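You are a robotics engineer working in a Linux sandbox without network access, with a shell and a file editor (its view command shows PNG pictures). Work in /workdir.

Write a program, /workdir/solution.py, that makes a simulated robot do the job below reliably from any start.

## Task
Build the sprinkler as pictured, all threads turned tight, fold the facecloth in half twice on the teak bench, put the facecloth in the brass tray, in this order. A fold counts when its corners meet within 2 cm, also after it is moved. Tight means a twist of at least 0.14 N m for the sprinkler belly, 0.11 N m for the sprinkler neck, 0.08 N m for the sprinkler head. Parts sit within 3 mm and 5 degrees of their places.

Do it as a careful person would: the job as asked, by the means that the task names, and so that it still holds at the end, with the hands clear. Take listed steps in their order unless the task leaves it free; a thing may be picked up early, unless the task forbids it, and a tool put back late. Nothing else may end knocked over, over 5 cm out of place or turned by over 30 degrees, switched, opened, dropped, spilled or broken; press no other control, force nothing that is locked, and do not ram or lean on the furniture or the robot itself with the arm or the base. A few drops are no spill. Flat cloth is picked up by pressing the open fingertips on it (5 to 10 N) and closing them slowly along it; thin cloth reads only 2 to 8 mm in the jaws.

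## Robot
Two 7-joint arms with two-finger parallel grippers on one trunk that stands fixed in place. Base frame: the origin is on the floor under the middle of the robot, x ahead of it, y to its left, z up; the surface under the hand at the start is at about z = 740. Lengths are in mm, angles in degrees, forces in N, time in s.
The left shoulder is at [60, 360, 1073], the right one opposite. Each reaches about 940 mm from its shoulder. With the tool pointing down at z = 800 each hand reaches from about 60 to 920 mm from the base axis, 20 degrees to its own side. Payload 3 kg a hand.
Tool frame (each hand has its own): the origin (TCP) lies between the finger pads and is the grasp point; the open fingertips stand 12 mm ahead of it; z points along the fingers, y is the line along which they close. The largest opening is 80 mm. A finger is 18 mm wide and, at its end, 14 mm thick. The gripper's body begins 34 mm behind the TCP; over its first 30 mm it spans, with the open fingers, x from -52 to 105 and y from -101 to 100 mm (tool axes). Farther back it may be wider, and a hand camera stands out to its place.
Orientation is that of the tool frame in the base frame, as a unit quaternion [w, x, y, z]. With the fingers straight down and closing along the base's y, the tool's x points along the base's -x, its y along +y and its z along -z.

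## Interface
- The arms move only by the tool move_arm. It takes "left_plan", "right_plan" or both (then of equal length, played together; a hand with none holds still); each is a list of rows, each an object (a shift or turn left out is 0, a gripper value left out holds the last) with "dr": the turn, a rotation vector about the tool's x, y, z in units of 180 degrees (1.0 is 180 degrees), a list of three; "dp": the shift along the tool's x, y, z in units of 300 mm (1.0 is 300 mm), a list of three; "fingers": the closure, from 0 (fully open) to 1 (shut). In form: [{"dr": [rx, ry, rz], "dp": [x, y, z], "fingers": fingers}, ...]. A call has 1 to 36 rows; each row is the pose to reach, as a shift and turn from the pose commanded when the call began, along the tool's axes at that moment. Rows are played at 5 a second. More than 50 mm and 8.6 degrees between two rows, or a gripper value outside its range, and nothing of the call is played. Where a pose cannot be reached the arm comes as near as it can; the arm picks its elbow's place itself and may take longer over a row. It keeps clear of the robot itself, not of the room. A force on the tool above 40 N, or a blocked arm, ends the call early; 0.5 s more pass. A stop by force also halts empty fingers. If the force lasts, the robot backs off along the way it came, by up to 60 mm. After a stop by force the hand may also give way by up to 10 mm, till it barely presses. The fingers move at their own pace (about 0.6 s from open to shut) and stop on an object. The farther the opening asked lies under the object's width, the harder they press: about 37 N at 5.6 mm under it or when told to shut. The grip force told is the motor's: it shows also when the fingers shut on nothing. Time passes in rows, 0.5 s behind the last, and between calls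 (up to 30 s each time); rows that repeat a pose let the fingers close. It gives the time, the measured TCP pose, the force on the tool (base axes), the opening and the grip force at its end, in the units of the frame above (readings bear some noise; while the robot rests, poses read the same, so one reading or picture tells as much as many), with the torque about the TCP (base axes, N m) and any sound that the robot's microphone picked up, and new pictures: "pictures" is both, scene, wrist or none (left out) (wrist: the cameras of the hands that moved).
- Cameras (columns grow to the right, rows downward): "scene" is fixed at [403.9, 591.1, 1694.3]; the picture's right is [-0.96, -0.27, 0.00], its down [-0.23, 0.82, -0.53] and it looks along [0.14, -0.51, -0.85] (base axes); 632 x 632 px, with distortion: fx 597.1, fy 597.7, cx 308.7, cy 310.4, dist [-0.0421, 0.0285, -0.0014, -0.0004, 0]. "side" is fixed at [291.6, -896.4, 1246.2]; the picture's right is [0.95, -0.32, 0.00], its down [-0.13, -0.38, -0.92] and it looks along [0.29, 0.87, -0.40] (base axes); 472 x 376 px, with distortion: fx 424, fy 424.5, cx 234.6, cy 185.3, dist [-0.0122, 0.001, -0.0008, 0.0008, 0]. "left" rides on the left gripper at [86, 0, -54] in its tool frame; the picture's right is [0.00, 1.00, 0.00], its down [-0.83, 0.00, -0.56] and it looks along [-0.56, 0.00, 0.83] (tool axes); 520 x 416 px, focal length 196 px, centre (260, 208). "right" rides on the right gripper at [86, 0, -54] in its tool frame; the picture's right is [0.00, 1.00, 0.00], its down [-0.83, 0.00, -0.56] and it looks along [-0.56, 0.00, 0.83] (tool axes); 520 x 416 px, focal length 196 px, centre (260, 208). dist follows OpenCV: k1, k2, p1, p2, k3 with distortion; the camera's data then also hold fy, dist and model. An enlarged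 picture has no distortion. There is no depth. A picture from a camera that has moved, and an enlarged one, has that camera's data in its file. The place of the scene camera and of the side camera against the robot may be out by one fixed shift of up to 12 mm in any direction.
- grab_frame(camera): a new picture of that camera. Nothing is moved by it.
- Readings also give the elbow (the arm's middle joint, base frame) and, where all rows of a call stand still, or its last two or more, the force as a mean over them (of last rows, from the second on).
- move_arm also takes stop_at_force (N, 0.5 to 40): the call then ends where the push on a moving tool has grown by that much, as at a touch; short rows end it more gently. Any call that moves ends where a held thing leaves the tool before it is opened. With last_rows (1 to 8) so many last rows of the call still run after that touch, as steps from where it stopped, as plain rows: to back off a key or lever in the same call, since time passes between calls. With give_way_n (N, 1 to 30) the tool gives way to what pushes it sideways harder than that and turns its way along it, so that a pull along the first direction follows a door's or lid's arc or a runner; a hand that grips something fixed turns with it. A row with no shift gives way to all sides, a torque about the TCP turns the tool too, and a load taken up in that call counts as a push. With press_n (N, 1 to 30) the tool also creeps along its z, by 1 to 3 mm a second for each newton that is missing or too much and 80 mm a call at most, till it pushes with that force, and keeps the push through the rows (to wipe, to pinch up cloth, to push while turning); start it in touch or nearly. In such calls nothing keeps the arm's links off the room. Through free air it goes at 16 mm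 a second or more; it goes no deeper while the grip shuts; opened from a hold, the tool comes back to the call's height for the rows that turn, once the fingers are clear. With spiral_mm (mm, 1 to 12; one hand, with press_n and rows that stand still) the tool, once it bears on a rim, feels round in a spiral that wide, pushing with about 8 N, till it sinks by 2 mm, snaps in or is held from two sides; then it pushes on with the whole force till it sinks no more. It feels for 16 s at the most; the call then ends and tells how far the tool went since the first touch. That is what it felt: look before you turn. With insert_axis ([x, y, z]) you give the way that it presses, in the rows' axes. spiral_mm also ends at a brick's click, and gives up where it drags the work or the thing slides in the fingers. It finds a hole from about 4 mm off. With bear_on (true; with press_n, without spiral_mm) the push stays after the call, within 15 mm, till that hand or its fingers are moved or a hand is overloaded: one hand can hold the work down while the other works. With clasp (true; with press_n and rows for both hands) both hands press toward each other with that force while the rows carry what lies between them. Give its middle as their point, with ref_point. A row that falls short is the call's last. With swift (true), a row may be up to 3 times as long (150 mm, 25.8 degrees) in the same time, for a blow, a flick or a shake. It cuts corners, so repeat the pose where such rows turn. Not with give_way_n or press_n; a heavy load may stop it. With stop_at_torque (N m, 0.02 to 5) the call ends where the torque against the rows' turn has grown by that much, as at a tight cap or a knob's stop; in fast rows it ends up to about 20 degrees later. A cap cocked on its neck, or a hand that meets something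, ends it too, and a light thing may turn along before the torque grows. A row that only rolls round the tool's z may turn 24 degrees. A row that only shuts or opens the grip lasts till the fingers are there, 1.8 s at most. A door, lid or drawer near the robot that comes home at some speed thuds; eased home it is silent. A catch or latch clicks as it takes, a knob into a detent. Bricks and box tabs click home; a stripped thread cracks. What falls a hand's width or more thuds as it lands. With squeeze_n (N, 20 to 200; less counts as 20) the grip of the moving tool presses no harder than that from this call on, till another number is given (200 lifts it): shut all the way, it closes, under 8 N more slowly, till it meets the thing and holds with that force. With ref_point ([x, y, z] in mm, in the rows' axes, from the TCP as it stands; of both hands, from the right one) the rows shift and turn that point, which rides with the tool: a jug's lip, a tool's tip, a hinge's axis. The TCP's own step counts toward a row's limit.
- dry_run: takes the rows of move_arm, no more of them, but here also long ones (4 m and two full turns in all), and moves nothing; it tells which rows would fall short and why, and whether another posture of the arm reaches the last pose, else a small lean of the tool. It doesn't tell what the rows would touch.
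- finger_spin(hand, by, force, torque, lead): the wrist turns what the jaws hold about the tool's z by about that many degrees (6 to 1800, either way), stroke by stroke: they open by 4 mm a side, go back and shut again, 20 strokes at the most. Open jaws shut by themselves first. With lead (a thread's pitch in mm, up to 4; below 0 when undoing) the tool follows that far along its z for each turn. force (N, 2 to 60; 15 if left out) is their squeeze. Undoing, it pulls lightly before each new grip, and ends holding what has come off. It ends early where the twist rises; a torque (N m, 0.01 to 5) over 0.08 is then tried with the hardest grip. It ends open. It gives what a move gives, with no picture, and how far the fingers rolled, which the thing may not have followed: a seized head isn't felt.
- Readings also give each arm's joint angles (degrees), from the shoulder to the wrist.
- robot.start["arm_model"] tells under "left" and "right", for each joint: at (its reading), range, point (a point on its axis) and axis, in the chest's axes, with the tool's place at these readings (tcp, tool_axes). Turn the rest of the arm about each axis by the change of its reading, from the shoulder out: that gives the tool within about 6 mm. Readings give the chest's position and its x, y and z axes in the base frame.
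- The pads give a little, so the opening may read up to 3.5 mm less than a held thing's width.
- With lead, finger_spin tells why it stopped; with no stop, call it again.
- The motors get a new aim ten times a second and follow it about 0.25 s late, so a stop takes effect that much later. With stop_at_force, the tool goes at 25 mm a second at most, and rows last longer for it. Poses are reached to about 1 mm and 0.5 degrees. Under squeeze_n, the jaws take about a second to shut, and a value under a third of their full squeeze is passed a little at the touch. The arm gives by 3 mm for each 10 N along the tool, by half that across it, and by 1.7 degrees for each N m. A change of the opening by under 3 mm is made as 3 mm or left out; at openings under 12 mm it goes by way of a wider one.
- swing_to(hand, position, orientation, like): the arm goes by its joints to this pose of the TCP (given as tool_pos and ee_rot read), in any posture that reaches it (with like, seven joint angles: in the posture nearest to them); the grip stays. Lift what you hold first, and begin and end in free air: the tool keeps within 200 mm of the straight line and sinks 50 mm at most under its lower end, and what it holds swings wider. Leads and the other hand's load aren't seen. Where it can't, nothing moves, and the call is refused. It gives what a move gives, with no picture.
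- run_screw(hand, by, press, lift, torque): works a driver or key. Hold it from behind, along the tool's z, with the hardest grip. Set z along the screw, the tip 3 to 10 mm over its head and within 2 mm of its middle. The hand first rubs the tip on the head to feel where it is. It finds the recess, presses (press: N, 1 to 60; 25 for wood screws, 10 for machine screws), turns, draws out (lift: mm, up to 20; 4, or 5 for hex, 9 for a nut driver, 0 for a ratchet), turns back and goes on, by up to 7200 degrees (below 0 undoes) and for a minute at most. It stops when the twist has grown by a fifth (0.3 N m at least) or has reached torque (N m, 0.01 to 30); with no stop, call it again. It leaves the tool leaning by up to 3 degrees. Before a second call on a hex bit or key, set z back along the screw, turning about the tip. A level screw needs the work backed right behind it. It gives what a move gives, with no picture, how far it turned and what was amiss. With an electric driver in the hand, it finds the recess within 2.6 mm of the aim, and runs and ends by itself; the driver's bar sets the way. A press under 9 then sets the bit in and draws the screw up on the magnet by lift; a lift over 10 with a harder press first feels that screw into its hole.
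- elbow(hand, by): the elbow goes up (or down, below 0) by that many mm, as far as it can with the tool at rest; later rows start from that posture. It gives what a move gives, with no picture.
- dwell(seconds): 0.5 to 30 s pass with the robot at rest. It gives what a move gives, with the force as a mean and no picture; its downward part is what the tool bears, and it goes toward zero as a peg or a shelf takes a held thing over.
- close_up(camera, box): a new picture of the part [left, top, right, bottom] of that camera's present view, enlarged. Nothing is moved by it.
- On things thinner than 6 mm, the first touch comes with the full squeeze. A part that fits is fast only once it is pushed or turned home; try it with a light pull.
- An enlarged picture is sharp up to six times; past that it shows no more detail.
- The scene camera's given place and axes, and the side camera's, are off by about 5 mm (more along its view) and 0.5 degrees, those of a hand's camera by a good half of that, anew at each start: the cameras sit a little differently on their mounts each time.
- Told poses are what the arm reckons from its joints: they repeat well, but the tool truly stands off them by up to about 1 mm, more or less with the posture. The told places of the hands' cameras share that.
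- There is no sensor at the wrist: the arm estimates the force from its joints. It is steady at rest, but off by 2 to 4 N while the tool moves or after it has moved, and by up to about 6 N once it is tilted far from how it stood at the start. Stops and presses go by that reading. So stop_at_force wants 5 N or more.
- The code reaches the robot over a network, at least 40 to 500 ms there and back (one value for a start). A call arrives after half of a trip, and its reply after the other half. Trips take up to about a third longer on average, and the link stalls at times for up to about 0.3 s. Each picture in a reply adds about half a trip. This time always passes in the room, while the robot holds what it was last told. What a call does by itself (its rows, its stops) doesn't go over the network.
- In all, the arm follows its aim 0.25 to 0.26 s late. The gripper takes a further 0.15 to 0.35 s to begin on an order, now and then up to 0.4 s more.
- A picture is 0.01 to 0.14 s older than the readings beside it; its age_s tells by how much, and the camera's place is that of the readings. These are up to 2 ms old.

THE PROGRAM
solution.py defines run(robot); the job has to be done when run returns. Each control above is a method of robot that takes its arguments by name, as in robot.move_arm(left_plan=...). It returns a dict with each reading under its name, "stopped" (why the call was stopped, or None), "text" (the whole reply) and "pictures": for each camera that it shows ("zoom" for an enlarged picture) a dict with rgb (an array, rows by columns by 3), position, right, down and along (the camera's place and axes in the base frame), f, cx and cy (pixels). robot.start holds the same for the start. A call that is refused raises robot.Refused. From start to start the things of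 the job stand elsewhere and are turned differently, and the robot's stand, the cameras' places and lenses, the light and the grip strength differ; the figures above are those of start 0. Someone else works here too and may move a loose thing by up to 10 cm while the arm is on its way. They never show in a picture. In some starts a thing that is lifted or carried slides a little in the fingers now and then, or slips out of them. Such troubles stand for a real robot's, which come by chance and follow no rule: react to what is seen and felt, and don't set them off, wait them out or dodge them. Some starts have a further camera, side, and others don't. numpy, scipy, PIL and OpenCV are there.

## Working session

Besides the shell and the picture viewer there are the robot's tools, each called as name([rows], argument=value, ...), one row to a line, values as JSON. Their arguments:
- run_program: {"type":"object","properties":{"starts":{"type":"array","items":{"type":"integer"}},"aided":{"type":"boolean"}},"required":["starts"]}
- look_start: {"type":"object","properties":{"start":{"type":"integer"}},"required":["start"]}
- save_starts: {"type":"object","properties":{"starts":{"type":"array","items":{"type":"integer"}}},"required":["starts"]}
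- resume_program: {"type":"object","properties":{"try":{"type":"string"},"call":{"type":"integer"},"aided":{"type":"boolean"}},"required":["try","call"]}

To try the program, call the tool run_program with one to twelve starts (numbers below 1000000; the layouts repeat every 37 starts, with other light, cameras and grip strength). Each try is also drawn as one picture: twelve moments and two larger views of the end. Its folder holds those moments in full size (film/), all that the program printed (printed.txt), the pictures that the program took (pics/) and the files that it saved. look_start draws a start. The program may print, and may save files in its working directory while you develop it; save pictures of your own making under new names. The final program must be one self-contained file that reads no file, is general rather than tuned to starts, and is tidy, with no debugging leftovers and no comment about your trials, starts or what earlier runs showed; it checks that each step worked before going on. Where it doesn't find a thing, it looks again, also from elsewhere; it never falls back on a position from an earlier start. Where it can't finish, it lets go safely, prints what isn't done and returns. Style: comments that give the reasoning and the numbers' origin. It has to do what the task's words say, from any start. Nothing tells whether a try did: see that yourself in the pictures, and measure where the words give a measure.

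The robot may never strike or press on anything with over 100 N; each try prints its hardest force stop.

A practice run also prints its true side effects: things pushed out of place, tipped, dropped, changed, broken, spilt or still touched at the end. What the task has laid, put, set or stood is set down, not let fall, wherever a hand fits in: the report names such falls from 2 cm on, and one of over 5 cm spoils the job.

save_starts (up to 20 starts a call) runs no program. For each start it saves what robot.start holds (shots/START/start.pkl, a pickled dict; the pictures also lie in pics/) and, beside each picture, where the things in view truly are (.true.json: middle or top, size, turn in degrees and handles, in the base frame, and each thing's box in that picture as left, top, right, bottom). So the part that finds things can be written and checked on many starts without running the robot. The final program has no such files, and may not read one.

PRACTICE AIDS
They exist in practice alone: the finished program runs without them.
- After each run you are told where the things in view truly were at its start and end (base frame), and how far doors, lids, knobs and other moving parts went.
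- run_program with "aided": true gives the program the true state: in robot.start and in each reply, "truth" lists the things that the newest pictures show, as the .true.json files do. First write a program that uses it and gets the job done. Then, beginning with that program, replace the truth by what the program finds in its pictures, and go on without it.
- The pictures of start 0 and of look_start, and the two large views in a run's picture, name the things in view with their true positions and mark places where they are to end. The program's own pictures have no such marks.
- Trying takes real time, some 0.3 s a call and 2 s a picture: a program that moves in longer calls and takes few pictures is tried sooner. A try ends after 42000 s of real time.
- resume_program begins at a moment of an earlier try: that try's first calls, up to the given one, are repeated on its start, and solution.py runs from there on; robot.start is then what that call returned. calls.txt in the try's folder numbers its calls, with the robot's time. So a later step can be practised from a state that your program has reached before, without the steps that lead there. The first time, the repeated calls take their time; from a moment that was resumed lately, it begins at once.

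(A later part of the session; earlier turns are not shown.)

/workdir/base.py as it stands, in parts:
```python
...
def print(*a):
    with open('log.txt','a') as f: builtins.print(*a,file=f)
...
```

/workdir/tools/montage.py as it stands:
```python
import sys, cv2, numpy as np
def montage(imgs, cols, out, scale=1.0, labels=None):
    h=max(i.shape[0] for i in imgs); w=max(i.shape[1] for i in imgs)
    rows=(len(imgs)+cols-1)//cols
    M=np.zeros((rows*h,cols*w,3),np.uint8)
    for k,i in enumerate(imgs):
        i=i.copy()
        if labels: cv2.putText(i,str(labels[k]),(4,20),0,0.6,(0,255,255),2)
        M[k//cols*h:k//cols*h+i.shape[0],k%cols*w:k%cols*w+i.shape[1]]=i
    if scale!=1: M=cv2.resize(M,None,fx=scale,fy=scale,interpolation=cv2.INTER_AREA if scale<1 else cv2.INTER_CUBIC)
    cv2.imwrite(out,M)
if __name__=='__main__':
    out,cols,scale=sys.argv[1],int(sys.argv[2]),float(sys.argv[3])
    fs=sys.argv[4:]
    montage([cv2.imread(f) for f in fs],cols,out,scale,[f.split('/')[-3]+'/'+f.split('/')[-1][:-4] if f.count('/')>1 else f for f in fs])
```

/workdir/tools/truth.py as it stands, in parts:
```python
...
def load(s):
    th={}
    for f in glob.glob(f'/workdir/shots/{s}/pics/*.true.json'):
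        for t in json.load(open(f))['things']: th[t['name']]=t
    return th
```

```bash
cd /workdir && ls -d runs/*/pics 2>/dev/null | wc -l; ls -d runs/*/pics 2>/dev/null | head; cat src/55_scout.py src/45_search.py
```

```text
0


# ---------------------------------------------------------------- looking at the sprinkler
OVER_ALL = 1060.0  # a height at which the hand is clear of the finished sprinkler and the leaflet
OVERVIEW = pose_at((430, 280, 1090), pitch=15)  # shows the bench from the tray to the wall
# From the board's middle: x, y and the pitch at which the fingers hide none of the parts.
SURVEY = ((-15, -140, 15), (-100, 0, 5), (-15, 140, 15), (-60, 280, 10))
# Yaw from the arm's heading, pitch and distance. Seen from opposite sides, a camera's errors
# cancel; to measure those errors takes two distances as well.
STUDY = ((85, -10, 130), (-30, -10, 130), (-145, -10, 130))
CALIBRATION = ((90, 0, 120), (10, 0, 220), (-70, 0, 120), (-145, 0, 190))
SURE = 0.3  # fitted parts score 0.4 to 0.7, and fits to the wrong thing under 0.25


class Scout:
    """Finds the sprinkler's parts with the left hand's camera and keeps the room up to date."""

    def __init__(self, arms, eyes):
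        self.arms, self.eyes = arms, eyes
        self.room = None
        self.calibrated = False

    def survey(self, built, started, attempt):
        """Looks the bench over for the foot, with the parts that are on it, and the loose parts."""
        aside = heading(137 * attempt) * min(25 * attempt, 50)  # each time from other places
        self.arms.rise('left', OVER_ALL)
        self.arms.move('left', shifted(OVERVIEW, aside), opening=WIDE_OPEN)
        self.arms.raise_elbow('left')
        whole = self.eyes.whole('left')
        board = Layout([whole]).board
        # The parts start on the board or just beside it. Later they may be anywhere up to the wall.
        area = Oblong(board.centre + [-20, 90 * bool(attempt), 0], 0, (480, 700) if attempt else (420, 420))
        views = []
        for x, y, pitch in SURVEY[:4 if attempt else 3]:
            spot = np.maximum(board.centre + [x, y, 0] + aside, [350, 0, 1040])
            self.arms.move('left', pose_at(spot, pitch=pitch))
            views.append(self.eyes.closer('left', area.corners(), tiles=2))
        if not self.calibrated:
            self.find_parts([whole, *views], area, [[FOOT]])
            self.calibrate()
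            for view in (whole, *views):
                view.remount(self.eyes.mount['left'])
        loose = [step.shape for step in STEPS[built + started:]]
        # A small shape fits inside a large thing, so the large ones are found first.
        self.find_parts([whole, *views], area, [[STACKS[built + started]]] + [
            [shape] for shape in loose if shape.reach > 30] + [[s for s in loose if s.reach <= 30]])

    def find_parts(self, views, area, groups):
        self.room = Room(Layout(views), self.arms.chain)
        search = Search(views[1:], self.room.layout)
        log('  layout', self.room.layout.front, self.room.layout.wall)
        for shapes in groups:
            while shapes:
                part, sure = search.find(shapes, area.centre, np.r_[area.half + 30, 0], count=3)
                log('  found', part, sure)
                if sure < 0.25:
                    break
                self.room.parts[part.shape.name] = part
                search.explain(part)
                shapes = [shape for shape in shapes if shape is not part.shape]
        if 'foot' not in self.room.parts:
            raise Mishap('the foot was not seen')

    def viewpoint(self, part, yaw, pitch, distance):
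        """The pose nearest to the one asked for that is free and points the fingers at the part."""
        points = self.room.obstacles()
        choices = itertools.product(range(-60, 61, 20), (0, 15, 30, 45), (0, 40, 80, 130, 190))
        for turn, lean, more in sorted(choices, key=lambda c: abs(c[0]) + c[1] + c[2] / 3):
            pose = pose_at(part.centre, arm_heading('left', part.centre) + yaw + turn, pitch + lean)
            pose = backed(pose, distance + more)
            if (in_reach('left', pose) and self.room.gap(pose, WIDE_OPEN, points) > 25
                    and self.room.route(stance(self.arms, 'left'), pose, WIDE_OPEN)):
                return pose
        raise Mishap(f'there was no place to see the {part.shape.name} from')

    def look_round(self, part, looks):
        """Enlarged pictures of a part from several sides."""
        straighten(self.arms, self.room, 'left')
        wound = self.arms.pose('left')[3] - arm_heading('left', part.centre)
        views = []
        for look in looks[::1 if abs(looks[0][0] - wound) < abs(looks[-1][0] - wound) else -1]:
            travel(self.arms, self.room, 'left', self.viewpoint(part, *look), WIDE_OPEN)
            self.arms.raise_elbow('left')
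            views.append(self.eyes.closer('left', part.envelope(18)))
        return views

    def calibrate(self):
        """Measures how the camera sits on the hand, with the foot on the board as the mark."""
        foot = self.room.parts['foot']
        # The other parts are not known yet, so the hand keeps over the tallest.
        views = self.look_round(foot, CALIBRATION)
        mount = np.zeros(6)
        foot = align(views, stack_at(foot.centre, 0), (6, 6, 0, 0), (12, 8, 6, 4, 3, 2, 1.5, 1, 0.7, 0.7), mount)
        log('  mount', mount[:3], np.degrees(mount[3:]), foot, edge_support(views, foot))
        if min(edge_support([view], foot) for view in views) < 0.45:
            raise Mishap('the foot did not stay put while it was looked at')
        self.eyes.mount['left'], self.calibrated = mount, True

    def study(self, name):
        """Looks closely at a loose part and returns it as it now lies."""
        if name not in self.room.parts:
            raise Mishap(f'the {name} was not seen')
        part = self.room.parts[name]
        search = Search(self.look_round(part, STUDY), self.room.layout)
        for other in self.room.others(name):
            search.explain(other)
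        part, sure = search.find([part.shape], part.centre, np.array([18, 18, 0]), known=[part])
        log('  study', part, sure)
        if sure < SURE:
            raise Mishap(f'the {name} was not where it had been')
        self.room.parts[name] = part
        return part

    def locate_stack(self, views, count):
        """The foot with so many parts on it, as these pictures show it."""
        before = stack_at(self.room.parts['foot'].centre, count)
        stack = align(views, before, (8, 8, 0.5, 0), windows=(12, 9, 6, 4, 3, 2, 1.5, 1, 0.7))
        log('  stack', stack, stack.centre - before.centre, [edge_support([v], stack) for v in views])
        if min(edge_support([view], stack) for view in views) < 0.3:
            raise Mishap('the foot was not where it had been')
        return stack

    def inspect(self, built):
        """Looks at the next step's seat. Returns its part, or None if that is not there."""
        step = STEPS[built]
        whole = stack_at(self.room.parts['foot'].centre, built + 1)
        views = self.look_round(whole, STUDY)
        stack = self.locate_stack(views, built)
        self.room.parts['foot'] = stack_at(stack.centre, built + 1)
        seated = stack.at(step.seat + step.shape.height / 2)
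        fits = [align(views, Part(step.shape, seated + UP * rise), (1, 1, 2, 3), windows=(3, 2, 1.5, 1, 0.7))
                for rise in (0, 4, 8)]
        part = max(fits, key=lambda fit: edge_support(views, fit))
        log('  inspect', part, edge_support(views, part), part.centre - seated)
        return part if edge_support(views, part) > 0.3 else None


# ---------------------------------------------------------------- finding the parts
def oddness(view, layout):
    """1 where a pixel is unlike the board or bench behind it, -1 where like it, 0 where unsure."""
    pixels = np.dstack(np.meshgrid(*(np.arange(n, dtype=np.float32) for n in view.free.shape[::-1])))
    ground = view.on_level(pixels, BENCH)
    off_board = layout.board.outside(view.on_level(pixels, BOARD_TOP))
    known = ((view.free > 0) & (ground[..., 0] > layout.front + 3) & (ground[..., 1] < layout.wall - 5)
             & (layout.tray.outside(view.on_level(pixels, TRAY_RIM - 8)) > 8)
             & (layout.leaflet.local(ground)[..., 0] < -layout.leaflet.half[0] - 3))
    teak = commonest(view.hue[known & (off_board > 8)][::7], TEAK_HUE)
    board = commonest(view.hue[known & (off_board < -8)][::7], teak + BOARD_HUE)
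    # Along the board's edge the ground may be any blend of the two.
    blend = np.clip((view.hue - teak) @ (board - teak) / norm(board - teak) ** 2, 0, 1)
    blend = np.where(np.abs(off_board + 2) < 7, blend, off_board < 0)
    unlike = norm(view.hue - teak - blend[..., None] * (board - teak)) / 0.1
    # Steel mirrors the ground's hue, but it glints, and its brightness changes every way, where
    # the grain and the board's edges run straight along one of the board's axes.
    scale = view.scale(view.on_level(np.array(view.free.shape[::-1]) / 2, BENCH))
    changes = [sample(view.light, view.project(ground + way)) - sample(view.light, view.project(ground - way))
               for way in layout.board.axes]
    busy = np.minimum(*(cv2.GaussianBlur(np.abs(change), (0, 0), 1.2 * scale) for change in changes))
    coarse = cv2.resize(view.light, None, fx=0.25 / scale, fy=0.25 / scale, interpolation=cv2.INTER_AREA)
    glint = view.light - cv2.resize(ndimage.median_filter(coarse, 13), view.light.shape[::-1])
    unlike = np.hypot(unlike, np.maximum(busy / 0.08, glint / 0.35))
    return np.float32(known * np.tanh(unlike ** 2 - 1))


class Search:
    """Looks for the parts in a set of pictures taken from different sides."""

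    def __init__(self, views, layout):
        self.views, self.layout = [copy.copy(view) for view in views], layout
        self.odd = [oddness(view, layout) for view in views]

    def explain(self, part):
        """What a part that was found covers is no sign of another."""
        for view, odd in zip(self.views, self.odd):
            cover = part.paint(np.zeros(odd.shape, np.uint8), view.project)
            rim = int(np.clip(2 * view.scale(part.centre), 1, 20))
            cover = cv2.dilate(cover, np.ones((3, 3), np.uint8), iterations=rim) > 0
            odd[cover], view.free = 0, np.uint8(view.free * ~cover)

    def score(self, points):
        """The mean oddness where the pictures show these clouds of points."""
        return np.mean([sample(odd, view.project(points)).mean(-1)
                        for view, odd in zip(self.views, self.odd)], axis=0)

    def guesses(self, shape, centre, reach, count):
        """The likeliest places, each with the tilts and headings that the shape could lie at there."""
        chart = Chart(centre - reach, centre + reach, np.clip(shape.reach / 8, 2.5, 4.5))
        spots = np.vstack([chart.points(z).reshape(-1, 3) for z in (BENCH, BOARD_TOP)])
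        off_board = self.layout.board.outside(spots)
        spots = spots[np.where(spots[:, 2] == BENCH, off_board > -8, off_board < 8)]
        # Only places whose middle could be inside the part are worth the full trial.
        waist = np.array([[0, 0.7 * shape.lining[:, 1].min()]])
        core = np.maximum(*(self.score(spots[:, None] + Part(shape, UP * z).rings(waist, 8)[0])
                            for z in (shape.height / 2, shape.radius)))
        spots = spots[core >= min(core.max() - 0.2, 0.3 if shape.reach > 30 else -0.1)]
        poses = [[Part(shape, UP * shape.centre_height(axis), axis) for axis in
                  unit(np.sin(tilt) * np.array([heading(a) for a in range(0, 360, 20)])
                       + np.cos(tilt) * UP)[:18 if np.sin(tilt) > 0.01 else 1]]
                 for tilt in np.radians(shape.rests)]
        scores = [np.array([self.score(spots[:, None] + pose.skin()) for pose in tilted])
                  for tilted in poses]
        # The brass tray throws a wide glow on the bench, whereas a part has plain ground round it.
        around = self.score(spots[:, None] + (shape.reach + 8) * heading(np.arange(0, 360, 20)))
        scores = [table - np.maximum(around + 0.5, 0) / 2 for table in scores]
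        best = np.vstack(scores).max(0)
        for _ in range(count):
            place = spots[best.argmax()]
            near = norm((spots - place)[:, :2]) < max(shape.reach / 3, 8)
            for tilted, table in zip(poses, scores):
                for pose, row in zip(tilted, np.where(near, table, -1)):
                    if row.max() > best.max() - 0.2:
                        yield Part(shape, spots[row.argmax()] + pose.centre, pose.axis)
            best[norm((spots - place)[:, :2]) < shape.reach * 1.3] = -1
            if best.max() < 0.1:
                return

    def refine(self, guess):
        """The part fitted from a guess, and how sure the fit is, from 0 to 1."""
        standing = min(guess.tilt, 180 - guess.tilt) < 0.1
        windows = (7, 5, 4, 3, 2, 1.5, 1, 0.7)[0 if guess.shape.reach > 30 else 2:]
        part = align(self.views, guess, (4, 4, 3, 0.5 if standing else 10), windows)
        filled = max(self.score(part.skin()), 0.05)
        return part, edge_support(self.views, part) * filled ** 0.25

    def neighbours(self, part):
        """A lying part slid, swung and turned end for end: where a fit may have gone astray."""
        along = heading(bearing(part.axis))
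        slide = part.shape.reach / 7
        for k in (-2, -1, 1, 2):
            yield Part(part.shape, part.centre + k * slide * along, part.axis)
        for k, swing in itertools.product((-1, 0, 1), (-9, 9, 180)):
            axis = Rotation.from_euler('z', swing, degrees=True).apply(part.axis)
            yield Part(part.shape, part.centre + k * slide * along, axis)

    def find(self, shapes, centre, reach, count=1, known=()):
        """The best fit of any of these shapes within reach of a place, and its sureness."""
        guesses = [guess for shape in shapes for guess in self.guesses(shape, centre, reach, count)]
        best = max(map(self.refine, [*guesses, *known]), key=lambda fit: fit[1])
        while best[0].tilt > 6:
            better = max(map(self.refine, self.neighbours(best[0])), key=lambda fit: fit[1])
            if better[1] < best[1] + 0.01:
                break
            best = better
        return best
```

```bash
cd /workdir && sed -n 1,19p src/40_bench.py; sed -n 44,160p src/40_bench.py; cat src/60_plan.py
```

```text
# ---------------------------------------------------------------- the bench and what stands on it
# Hues as log(red / green) and log(blue / green). The teak's own is measured in each picture,
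# and the others count from it, which takes out the colour of the light.
TEAK_HUE = np.array([0.29, -0.44])
BOARD_HUE = np.array([-0.40, 0.45])
PAPER_HUE = np.array([-0.26, 0.35])
BOARD_TOP, TRAY_FLOOR, TRAY_RIM = BENCH + 10, BENCH + 4, BENCH + 18
BOARD_SIZE, TRAY_SIZE = (300, 220), (280, 210)
BENCH_LENGTH = 1295.0
LEAFLET_WIDTH = 420.0
LEAFLET_SECTION = np.array([(0, 0), (134, 265), (193, 0)], float)  # depth and height of the easel


def likeness(hue, wanted, spread=0.11):
    return np.exp(-0.5 * (norm(hue - wanted) / spread) ** 2)


        """How far points lie outside, seen from above; below 0 they are inside."""
        return (np.abs(self.local(points)) - self.half).max(-1)

    def corners(self, margin=0.0):
        signs = np.array([(-1, -1), (1, -1), (1, 1), (-1, 1)])
        return self.centre + signs * (self.half + margin) @ self.axes

    def rim(self, z):
        corners = self.corners()
        points = np.linspace(corners, np.roll(corners, 1, axis=0), 50).reshape(-1, 3)
        return points * [1, 1, 0] + z * UP


class Chart:
    """A level grid; rows run along x and columns along y."""

    def __init__(self, low, high, step):
        self.step = step
        self.x, self.y = (np.arange(low[k], high[k], step) for k in (0, 1))

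    def points(self, z):
        return np.stack(np.broadcast_arrays(self.x[:, None], self.y, z), -1)

    def draw(self, views, measure, z):
        """A measure of the pictures, as the mean over those that show each cell; else 0."""
        total, count = 0.0, 0.0
        for view in views:
            pixels = view.project(self.points(z))
            shown = view.shows(pixels)
            total = total + shown * sample(np.float32(measure(view)), pixels)
            count = count + shown
        return np.float32(total / np.maximum(count, 1))

    def find_oblong(self, views, measure, size, z, yaws):
        """Where the measure is high inside such a rectangle and low round it; and how clearly."""
        drawn = self.draw(views, measure, z)
        reach = self.step * int(np.hypot(*size) / 2 / self.step + 8)
        around = Chart([-reach] * 2, [reach + 1] * 2, self.step).points(0.0)
        best = (None, -1.0)
        for yaw in yaws:
            outside = Oblong((0, 0, 0), yaw, size).outside(around)
            kernel = np.float32(-outside * np.exp(-0.5 * (outside / 6) ** 2))
            score = cv2.filter2D(drawn, -1, kernel / np.abs(kernel).sum(),
                                 borderType=cv2.BORDER_CONSTANT)
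            i, j = np.unravel_index(score.argmax(), score.shape)
            if score[i, j] > best[1]:
                best = (Oblong((self.x[i], self.y[j], z), yaw, size), score[i, j])
        return best


def find_outline(name, views, measure, size, z, beyond=150.0, least=0.3):
    """Finds a rectangular thing anywhere before the robot: first roughly, then to 1.5 mm."""
    rough, _ = Chart((beyond, -500), (1000, 700), 5.0).find_oblong(
        views, measure, size, z, np.arange(-36, 37, 3))
    reach = max(size) / 2 + 70
    fine, clear = Chart(rough.centre - reach, rough.centre + reach, 1.5).find_oblong(
        views, measure, size, z, rough.yaw + np.arange(-3, 3.1, 0.75))
    if clear < least:
        raise Mishap(f'the {name} was not seen')
    return fine


def teak_measure(view):
    return likeness(tint(view), 0)


def find_tray(views):
    def measure(view):
        # The brass shows yellow or, where it mirrors a lamp, white; but never bluish and dim.
        # The cloth is as wide as the tray is long, so it must count neither way.
        hue = tint(view)
        return (1 - 2 * np.maximum(likeness(hue, 0), likeness(hue, BOARD_HUE))) * (pink_measure(view) <= 0)
    return find_outline('tray', views, measure, TRAY_SIZE, TRAY_RIM - 4)


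class Layout:
    """Where the bench ends, and where the board, the tray and the leaflet are."""

    def __init__(self, views):
        def showing(hue):
            return lambda view: likeness(tint(view), hue) - teak_measure(view)

        self.board = find_outline('board', views, showing(BOARD_HUE),
                                  np.array(BOARD_SIZE) - 6, BOARD_TOP)  # less its bare edge
        self.board.half += 3
        self.tray = find_tray(views)
        # The leaflet leans back, so only the strip along its foot lies where the chart puts it.
        self.leaflet = find_outline('leaflet', views, showing(PAPER_HUE), (30, LEAFLET_WIDTH),
                                    BENCH + 5, beyond=self.board.centre[0] + 160, least=0.15)
        # The bench stands square to the robot, with a wall at its left end.
        chart = Chart((150, self.board.centre[1] - 400), (800, self.board.centre[1] + 700), 2.0)
        teak = chart.draw(views, lambda view: 2 * teak_measure(view) - 1, BENCH)
        rise = ndimage.gaussian_filter1d(teak.mean(1), 2, order=1)
        self.front = chart.x[(rise * (chart.x < self.board.centre[0] - 120)).argmax()]
        fall = ndimage.gaussian_filter1d(teak[chart.x > self.front].mean(0), 3, order=1)
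        self.wall = chart.y[(fall * (chart.y > self.board.centre[1] + 200)).argmin()]

    def floor(self, points):
        """The height of the surface under these points."""
        return np.select([self.tray.outside(points) < 0, self.board.outside(points) < 0],
                         [TRAY_RIM, BOARD_TOP], BENCH)

    def solids(self):
        """Points along the edges of the board and the tray, and all over the leaflet."""
        depth, height = np.vstack([np.linspace(a, b, 16) for a, b in
                                   zip(LEAFLET_SECTION, LEAFLET_SECTION[1:])]).T[..., None]
        front = at_height(self.leaflet.centre, BENCH) - self.leaflet.half[0] * self.leaflet.axes[0]
        section = front + depth * self.leaflet.axes[0] + height * UP
        along = np.linspace(-1, 1, 24)[:, None, None] * (LEAFLET_WIDTH / 2 + 8) * self.leaflet.axes[1]
        return np.vstack([self.board.rim(BOARD_TOP), self.tray.rim(TRAY_RIM),
                          (section + along).reshape(-1, 3)])


# ---------------------------------------------------------------- planning grips
Grip = namedtuple('Grip', 'pose width opening')
JAW_PLAY = (14.0, 7.0)  # how much wider than a part the jaws come down round it: wished for, least
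MARGINS = (12.0, 5.0, 1.5)  # gaps to other things, likewise
LITTLE_DROP = 6.0  # how far over the ground a part may be let go, where the hand gets no lower


def hover_over(part, pose):
    """Where the hand stops for a last look before a grip, and where it turns in along its fingers."""
    depth = ((pose[:3] - part.surface()) @ axes_of(pose)[:, 2]).max()
    hover = backed(pose, max(depth + 25, 45))
    return shifted(hover, UP * 30), hover


def approach(arms, room, part, grip):
    """The left arm's stance at a grip, or None if it cannot get there."""
    lookout, hover = hover_over(part, grip.pose)
    route = room.route(stance(arms, 'left'), lookout, WIDE_OPEN)
    end = route and room.trace(route.end, [hover, grip.pose], room.obstacles())
    return end if end and arms.reaches('left', *route.ways, hover, grip.pose) else None


def top_grip(part, step, yaw):
    height, width = step.top_grip
    return Grip(pose_at(part.at(height), yaw), width, width + JAW_PLAY[0])


def plan_top_grip(arms, room, part, step):
    """The grip that takes an upright part from straight above, or None."""
    points = room.obstacles(part.shape.name)
    yaws = arm_heading('left', part.centre) + np.arange(UNWOUND, WOUND_UP, 7)
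    for margin in MARGINS:
        for yaw in sorted(yaws, key=lambda yaw: abs(yaw - arms.pose('left')[3])):
            grip = top_grip(part, step, yaw)
            if (room.lets_in('left', grip.pose, grip.opening, points, margin)
                    and approach(arms, room, part, grip)):
                return grip
    return None


def clearance(part, pose, opening):
    """How far the hand is over the level that the part would rest on."""
    bottom = part.centre[2] - part.shape.centre_height(part.axis)
    return block_corners(pose, opening)[:, 2].min() - bottom


def grips(part, heights, yaws, pitches):
    """The side grips that neither the part nor the ground is in the way of, each with a cost.

    The part may be a little aside of the pads' middle, or ahead of it, toward the tips.
    """
    surface = part.surface()
    for height, yaw, pitch, aside, ahead in itertools.product(
            heights, yaws, pitches, (-9, -6, 0, 6, 9), (0, 4, 7, 9)):
        pose = pose_at(part.at(height), yaw, pitch)
        pose[:3] -= axes_of(pose) @ [aside, 0, ahead]
        x, y, z = ((surface - pose[:3]) @ axes_of(pose)).T
        width = 2 * np.abs(y[(np.abs(x) < 10) & (np.abs(z) < 13)]).max(initial=0)
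        grip = Grip(pose, width, width + JAW_PLAY[0])
        room_below = clearance(part, pose, grip.opening)
        if (grip.opening <= WIDE_OPEN and room_below > 1 and in_reach('left', pose)
                and block_gap(pose, grip.opening, surface) > 1.5):
            yield grip, 0.0085 * abs(aside) ** 3 + 0.06 * ahead ** 2 - min(room_below, 5)


def cheapest_first(entries):
    return [entry[1:] for entry in sorted(entries, key=lambda entry: entry[0])]


def tippings(part, step):
    """Side grips, each with the pitch that tips the part toward upright; the most useful first.

    The hand's body allows 75 to 100 degrees of pitch just over the bench. A part let go within
    15 degrees of upright rocks onto its bottom; one that is tipped too far for that is laid on
    its side first, and one that stands on its head is at least tipped till it topples.
    """
    goals = [(0, 0), (8, 4), (15, 10)]  # tilt and cost
    goals += [(76, 28), (85, 30), (92, 34), (100, 40)] * int(part.tilt > 105)
    goals += [(112, 60), (125, 68)] * int(part.tilt > 165)
    on_end = min(part.tilt, 180 - part.tilt) < 8
    yaws = np.arange(-180, 120, 25) if on_end else bearing(part.axis) + np.arange(-360, 361, 180)
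    found = []
    for grip, cost in grips(part, step.side_grips, yaws, range(-44, 66, 4)):
        yaw, pitch = grip.pose[3:5]
        for goal, more in goals:
            then = pitch + np.sign(part.axis @ heading(yaw)) * (goal - part.tilt)
            tipped = np.r_[grip.pose[:4], then, 0]
            if goal < part.tilt and -60 <= then <= 70:
                room_below = clearance(part.carried(grip.pose, tipped), tipped, grip.opening)
                if room_below > 1.5 - LITTLE_DROP:
                    more += 0.05 * max(abs(pitch), abs(then)) - min(room_below, 5) + 12 * (room_below < 1.5)
                    found.append((cost + more, grip, then))
    return cheapest_first(found)


def carryings(part):
    """Grips from any side that just carry a hemmed-in part; those square to its axis first."""
    yaws = wrap(bearing(part.axis) + np.arange(0, 360, 15))
    if part.shape is COLLAR:  # gripped by its faces, it would stick on the finger inside its cup
        yaws = yaws[np.abs(heading(yaws + 90) @ part.axis) < 0.4]
    return cheapest_first(
        (cost + 0.1 * abs(grip.pose[4]) + 0.5 * grip.width, grip, grip.pose[4])
        for grip, cost in grips(part, [part.shape.height / 2], yaws, range(-42, 57, 7)))


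def open_spots(room, part):
    """Level places to set a part down at, the most open first."""
    layout = room.layout
    spots = Chart((layout.front + 90, layout.board.centre[1] - 100),
                  (layout.board.centre[0] + 160, layout.wall - 170), 35).points(BENCH).reshape(-1, 3)
    spots = spots[(np.abs(layout.board.outside(spots)) > part.shape.reach + 20)
                  & (layout.tray.outside(spots) > 60)]
    spots[:, 2] = layout.floor(spots)
    taken = np.array([other.centre for other in room.others(part.shape.name)])
    free = norm((spots[:, None] - taken)[..., :2]).min(1)
    stretch = np.abs(norm(spots - SHOULDER['left']) - 560)  # at 560 mm the wrist is freest
    merit = np.minimum(free, 190) - 0.3 * stretch + 0.3 * np.minimum(spots[:, 0] - layout.front, 200)
    return spots[free > 100][np.argsort(-merit[free > 100])]


def plan_set_down(room, start, part, grip, pitch):
    """A pose at this pitch that sets the part in the hand down in the open, or None."""
    points = room.obstacles(part.shape.name)
    # The wrist pitches best across the arm, and a lying part with its top to the left is the
    # easiest to stand up.
    turns = [-90, 90, -60, 60, -120, 0]
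    axis = part.carried(grip.pose, pose_at(grip.pose[:3], 0, pitch)).axis
    if axis[2] < 0.5:
        turns.sort(key=lambda turn: abs(wrap(bearing(axis) + turn - 90)))
    tries = 0
    for spot, turn in itertools.product(open_spots(room, part)[:24:2], turns):
        pose = pose_at(spot, arm_heading('left', spot) + turn, pitch)
        carried = part.carried(grip.pose, pose)
        room_below = clearance(carried, pose, grip.opening)
        drop = 4.5 - room_below if room_below < 1.5 else 0  # it is felt for down to 3 mm lower
        pose[:3] += spot + UP * (part.shape.centre_height(carried.axis) + drop) - carried.centre
        if room.lets_in('left', pose, grip.opening, points, MARGINS[0]):
            route = room.route(start, shifted(pose, UP * 20), grip.width, part)
            if route and room.trace(route.end, [pose, backed(pose, 55)], points):
                return pose
            tries += 1
            if tries > 10:
                break
    return None


def plan_move(arms, room, part, choices):
    """The first of these grips and pitches that there is room for, with a pose to set down from."""
    points = room.obstacles(part.shape.name)
    failed = []
    for play, (grip, pitch) in itertools.product(JAW_PLAY, choices):
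        grip = grip._replace(opening=grip.width + play)
        # Where the arm cannot make a grip, it cannot make one a few degrees from it either.
        angles = np.r_[grip.pose[3:5], pitch]
        if (any(np.abs(angles - other).max() < 7 for other in failed)
                or not room.lets_in('left', grip.pose, grip.opening, points, MARGINS[-1])):
            continue
        start = approach(arms, room, part, grip)
        place = plan_set_down(room, start, part, grip, pitch) if start else None
        if place is not None:
            return grip, place
        failed.append(angles)
    return None
```

```bash
cd /workdir && cat src/08_chain.py | sed -n 3,70p; cat tools/env.py; sed -n 1,30p tools/lay.py | cut -c1-220; python3 - <<'E'
import pickle
st,mv=pickle.load(open('/workdir/runs/056_start25/moves.pkl','rb'))
for n,name,kw,r in mv:
    if n>=126: print(n,name,r['left_tool_pos'],r['left_joint angles'],r['left_elbow'])
E
```

```text
# ---------------------------------------------------------------- the arms' joints and links
# Balls that fill the links, measured from pictures: the joint that they count from (0 is the
# shoulder's), two (joint's axis, distance) steps from it, and the radius. The forearm bows out
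# to one side of the wrist.
LINK_BALLS = [
    (2, (2, 50), (3, 0), 62), (3, (3, 55), (4, 0), 58), (3, (3, -55), (4, 0), 58),  # elbow
    (4, (4, 310), (5, 0), 60), (4, (4, 230), (5, 0), 60), (4, (4, 160), (5, -50), 50),  # forearm
    (4, (4, 85), (5, -85), 42), (4, (4, 0), (5, -82), 54), (4, (4, 0), (5, -30), 54),
    (4, (4, 0), (5, 8), 52), (6, (6, 140), (5, 0), 52), (6, (6, 90), (5, 0), 50),  # wrist
    (6, (6, 35), (5, 0), 52)]


class Chain:
    """One arm's kinematics, from the model that the robot tells. Angles are in degrees."""

    def __init__(self, start, hand):
        model = start['arm_model'][hand]
        chest, turn = np.array(start['chest position']), np.array(start['chest axes'])
        self.mirror = 1 if hand == 'left' else -1  # the right arm is the left one's mirror image
        self.told = np.array(model['at'], float)
        self.low, self.high = np.array(model['range'], float).T
        self.points = chest + np.array([*model['point'], model['tcp']]) @ turn
        self.axes = unit(np.array(model['axis']) @ turn)
        self.tool = (np.array(model['tool_axes']) @ turn).T

    def forward(self, joints):
        """A point on each joint's axis and, last, the TCP; the joints' axes; the tool's axes."""
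        turns = Rotation.from_rotvec(self.axes * (joints - self.told)[:, None], degrees=True).as_matrix()
        points, axes, turn = self.points.copy(), self.axes.copy(), np.eye(3)
        for k in range(7):
            axes[k] = turn @ self.axes[k]
            turn = turn @ turns[k]
            points[k + 1] = points[k] + turn @ (self.points[k + 1] - self.points[k])
        return points, axes, turn @ self.tool

    def track(self, joints, poses):
        """The joints at each of these near poses, or None if one is out of reach.

        The robot, too, turns its joints as little as it can, which sets where the elbow goes.
        """
        postures = []
        low, high = np.minimum(self.low + 3, joints - 1), np.maximum(self.high - 3, joints + 1)
        for pose, wanted in zip(poses, axes_of(poses)):
            for _ in range(6):
                points, axes, tool = self.forward(joints)
                miss = np.r_[(pose[:3] - points[7]) / 300, np.cross(tool.T, wanted.T).sum(0) / 2]
                if norm(miss) < 0.005:
                    break
                slopes = np.c_[np.cross(axes, points[7] - points[:7]) / 300, axes]
                step = slopes @ np.linalg.solve(slopes.T @ slopes + 1e-4 * np.eye(6), miss)
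                joints = joints + np.degrees(step)
            if norm(miss) > 0.005 or (joints < low).any() or (joints > high).any():
                return None
            postures.append(joints)
        return postures

    def balls(self, joints):
        """The links as balls: their centres and radii."""
        points, axes, _ = self.forward(joints)
        centres = [points[joint] + self.mirror * (axes[first] * far + axes[second] * aside)
                   for joint, (first, far), (second, aside), _ in LINK_BALLS]
        return np.array(centres), np.array([ball[3] for ball in LINK_BALLS])
import glob
for _f in sorted(glob.glob('/workdir/src/*.py')): exec(compile(open(_f).read(),_f,'exec'))
import pickle, json, sys, time
sys.path.insert(0,'/workdir/tools')
from montage import montage
SH={s.name:s for s in (FOOT,BELLY,THIMBLE,NECK,COLLAR,HEAD)}
def shots(run,mount=None):
    out=[]
    for rec in pickle.load(open(f'/workdir/runs/{run}/shots.pkl','rb')):
        tag,p,png,T=rec[:4]
        p=dict(p,rgb=cv2.imdecode(png,1)); out.append((tag,p,T,rec[4] if len(rec)>4 else 80))
    return out
def filepic(n):
    p=json.load(open(n+'.json')); p['rgb']=cv2.imread(n+'.png')[:,:,::-1].copy(); return p
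def overlay(view,parts,S=1,crop=None,col=(255,0,255)):
    im=cv2.resize(view.rgb[:,:,::-1],None,fx=S,fy=S,interpolation=cv2.INTER_CUBIC)
    fr=cv2.resize(view.free,None,fx=S,fy=S,interpolation=cv2.INTER_NEAREST); im[fr==0]=im[fr==0]*0.6+np.array([80,0,0])
    for p in parts:
        for q in (view.project(p.edges(view.place)[0])+0.5)*S-0.5:
            if np.abs(q).max()<1e4: cv2.circle(im,tuple((q*4).round().astype(int).tolist()),4 if S>1 else 2,col,-1,cv2.LINE_AA,2)
    if crop:
        c=((view.project(parts[0].centre)+0.5)*S); r=parts[0].shape.reach*1.25*view.scale(parts[0].centre)*S
        M=np.array([[1,0,r-c[0]],[0,1,r-c[1]]])*crop/(2*r); im=cv2.warpAffine(im,M,(crop,crop),flags=cv2.INTER_AREA)
    return im
import os
exec(open('/workdir/dev.py').read().split("def log(")[0])
def log(*a): print(*map(fmt,a))
class _S: truth={}
SPY=_S()
def pics(run):
    d=sorted(glob.glob(f'/workdir/runs/{run}*'))[0] if not run.startswith('/') else run; out={}
    fs=sorted([f for f in glob.glob(d+'/pics/*.png') if not os.path.basename(f).startswith('000_')],key=lambda f:int(os.path.basename(f).split('_')[0]))
    for f,(n,p,T,w) in zip(fs,pickle.load(open(d+'/shots.pkl','rb'))): out[n]=(dict(p,rgb=cv2.imread(f)[:,:,::-1].copy()),T,w)
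    return out
def mosaic(P,ns,m):
    ps=[P[n][0] for n in ns]; rgb=np.vstack([np.hstack([ps[0]['rgb'],ps[1]['rgb']]),np.hstack([ps[2]['rgb'],ps[3]['rgb']])])
    return View({**ps[0],'rgb':rgb},m,80)
def mount_of(run):
    import re
    l=[x for x in open(glob.glob(f'/workdir/runs/{run}*')[0]+'/log.txt') if 'mount' in x and 'right' not in x][-1]
    a,b=re.findall(r'\[([^\]]*)\]',l)[:2]; f=lambda s:[float(x) if x not in('-','') else 0 for x in s.split(' ')]
    return np.r_[f(a),np.radians(f(b))]

def survey_views(run,k=0):
    P=pics(run); N=list(P); m=mount_of(run); i=[j for j,n in enumerate(N) if P[n][0]['f']<200][k]
    SPY.truth=P[N[i+12]][1]
    return [View(P[N[i]][0],m,80)]+[mosaic(P,N[i+1+4*j:i+5+4*j],m) for j in range(3)]
exec(open('/workdir/tools/env.py').read())
import truth
np.set_printoptions(precision=1,suppress=True,linewidth=200)
S0=pickle.load(open('/workdir/shots/0/start.pkl','rb')); CH={h:Chain(S0,h) for h in HANDS}
def room_of(T):
    L=Layout.__new__(Layout); b=T['sprinkler board']; t=T['brass tray']; B=T['teak bench']['top']
    l=T.get('sprinkler leaflet') or dict(centre=[b['centre'][0]+400,b['centre'][1],0],yaw=-90)
    L.board=Oblong(b['centre'],b['yaw']+90,BOARD_SIZE); L.tray=Oblong(t['centre'],t['yaw']+90,TRAY_SIZE)
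    L.leaflet=Oblong(np.array(l['centre'])-83*heading(l['yaw']+90),l['yaw']+90,(30,420)); L.front=B[0]-399; L.wall=B[1]+650
    R=Room(L,CH); R.parts['foot']=stack_at(np.array(T['sprinkler foot']['centre']),5); return R
ROOMS=[room_of(truth.load(st)) for st in range(37)]
if __name__=='__main__':
    im=np.full((4*330,10*200,3),255,np.uint8)[:,:1600]; im=np.full((5*260,8*220,3),255,np.uint8)
    for k,R in enumerate(ROOMS):
        L=R.layout; x0=L.front; yR=L.wall-1297; ox,oy=220*(k%8),260*(k//8)
        P=lambda p:(int(ox+110-(p[1]+50)*0.22),int(oy+255-p[0]*0.22))
        def poly(q,c): cv2.polylines(im,[np.array([P(p) for p in q])],True,c,1,cv2.LINE_AA)
        poly([(x0,430),(x0,yR+150),(x0+150,yR),(x0+798,yR),(x0+798,430)],(0,0,0))
        poly(L.tray.corners(),(0,160,200)); 
        f=L.leaflet.centre-15*L.leaflet.axes[0]; poly([np.clip(f+L.leaflet.axes[0]*d+L.leaflet.axes[1]*w,-999,[2000,430,2000]) for d,w in((0,-210),(0,210),(193,210),(193,-210))],(200,0,0))
        cv2.circle(im,P(R.parts['foot'].centre),8,(0,128,0),1)
        eh=-20; e=heading(eh); s=heading(eh-90); a=np.array([x0+80,0,BENCH]); a[1]=min(q[1]-(q[0]-a[0])*np.tan(np.radians(eh)) for q in L.tray.corners())-45
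        poly([a,a+400*e,a+400*e+140*s,a+140*s],(200,0,200)); poly([a-120*s,a+400*e-120*s],(0,0,255))
        for h,r in (('left',790),('right',790)): 
            t=np.radians(np.arange(-90,91,5)); q=SHOULDER[h][:2]+r*np.c_[np.cos(t),np.sin(t)]; q=q[(q[:,1]<430)&(q[:,1]>-530)]; cv2.polylines(im,[np.array([P(p) for p in q])],False,(170,170,170),1,cv2.LINE_AA)
        cv2.putText(im,str(k),(ox+5,oy+250),0,0.5,(0,0,0))
    cv2.imwrite('v/a.png',im)
126 move_arm [348.2, 336.0, 950.3] [10.1, -31.7, -8.7, 167.3, 0.5, 52.7, -149.3] [-33.0, 389.1, 1385.1]
127 move_arm [387.5, 282.0, 959.0] [-17.2, -19.2, 34.4, 151.6, 3.2, 63.2, -25.4] [35.9, 304.0, 1394.1]
128 elbow [387.5, 282.2, 958.9] [1.4, -16.5, 15.5, 151.7, -3.3, 63.2, -19.9] [46.1, 338.0, 1399.1]
130 move_arm [319.0, 281.8, 1017.5] [-10.8, -58.4, 35.5, 168.1, 21.7, 66.0, 78.5] [-161.0, 269.0, 1295.9]
131 elbow [319.3, 281.9, 1017.5] [7.3, -51.4, 16.5, 169.0, 3.3, 62.3, 93.8] [-138.9, 362.1, 1331.9]
134 move_arm [318.9, 281.8, 1048.1] [6.9, -53.6, 15.6, 165.5, 2.9, 67.8, 92.8] [-148.9, 363.1, 1324.1]
135 move_arm [334.3, 330.6, 888.1] [56.9, -48.1, -70.8, 170.7, -54.7, 52.4, -97.4] [6.8, 583.8, 1303.9]
136 move_arm [334.5, 330.1, 844.6] [61.3, -27.8, -75.2, 171.9, -48.3, 31.8, -103.0] [68.0, 511.0, 1362.2]
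138 move_arm [334.3, 330.3, 844.4] [61.2, -27.7, -75.2, 171.9, -48.3, 31.7, -102.7] [67.9, 510.9, 1363.1]
139 move_arm [329.8, 326.7, 769.7] [141.3, -13.5, -150.4, 170.4, -37.9, 4.8, -108.9] [198.1, 418.1, 1363.0]
140 move_arm [329.6, 326.4, 769.8] [141.6, -13.6, -151.0, 170.6, -38.4, 4.1, -108.9] [198.1, 418.1, 1363.0]
141 move_arm [329.5, 326.5, 769.7] [141.6, -13.6, -151.1, 170.6, -38.6, 4.1, -108.7] [198.1, 418.1, 1363.0]
142 move_arm [329.6, 326.4, 769.7] [141.6, -13.6, -151.1, 170.6, -38.6, 4.1, -108.7] [198.1, 418.1, 1363.0]
143 move_arm [330.7, 325.2, 1060.2] [134.8, 64.8, -139.5, 158.2, 38.0, 88.9, -168.8] [-84.0, 138.1, 1264.2]
```

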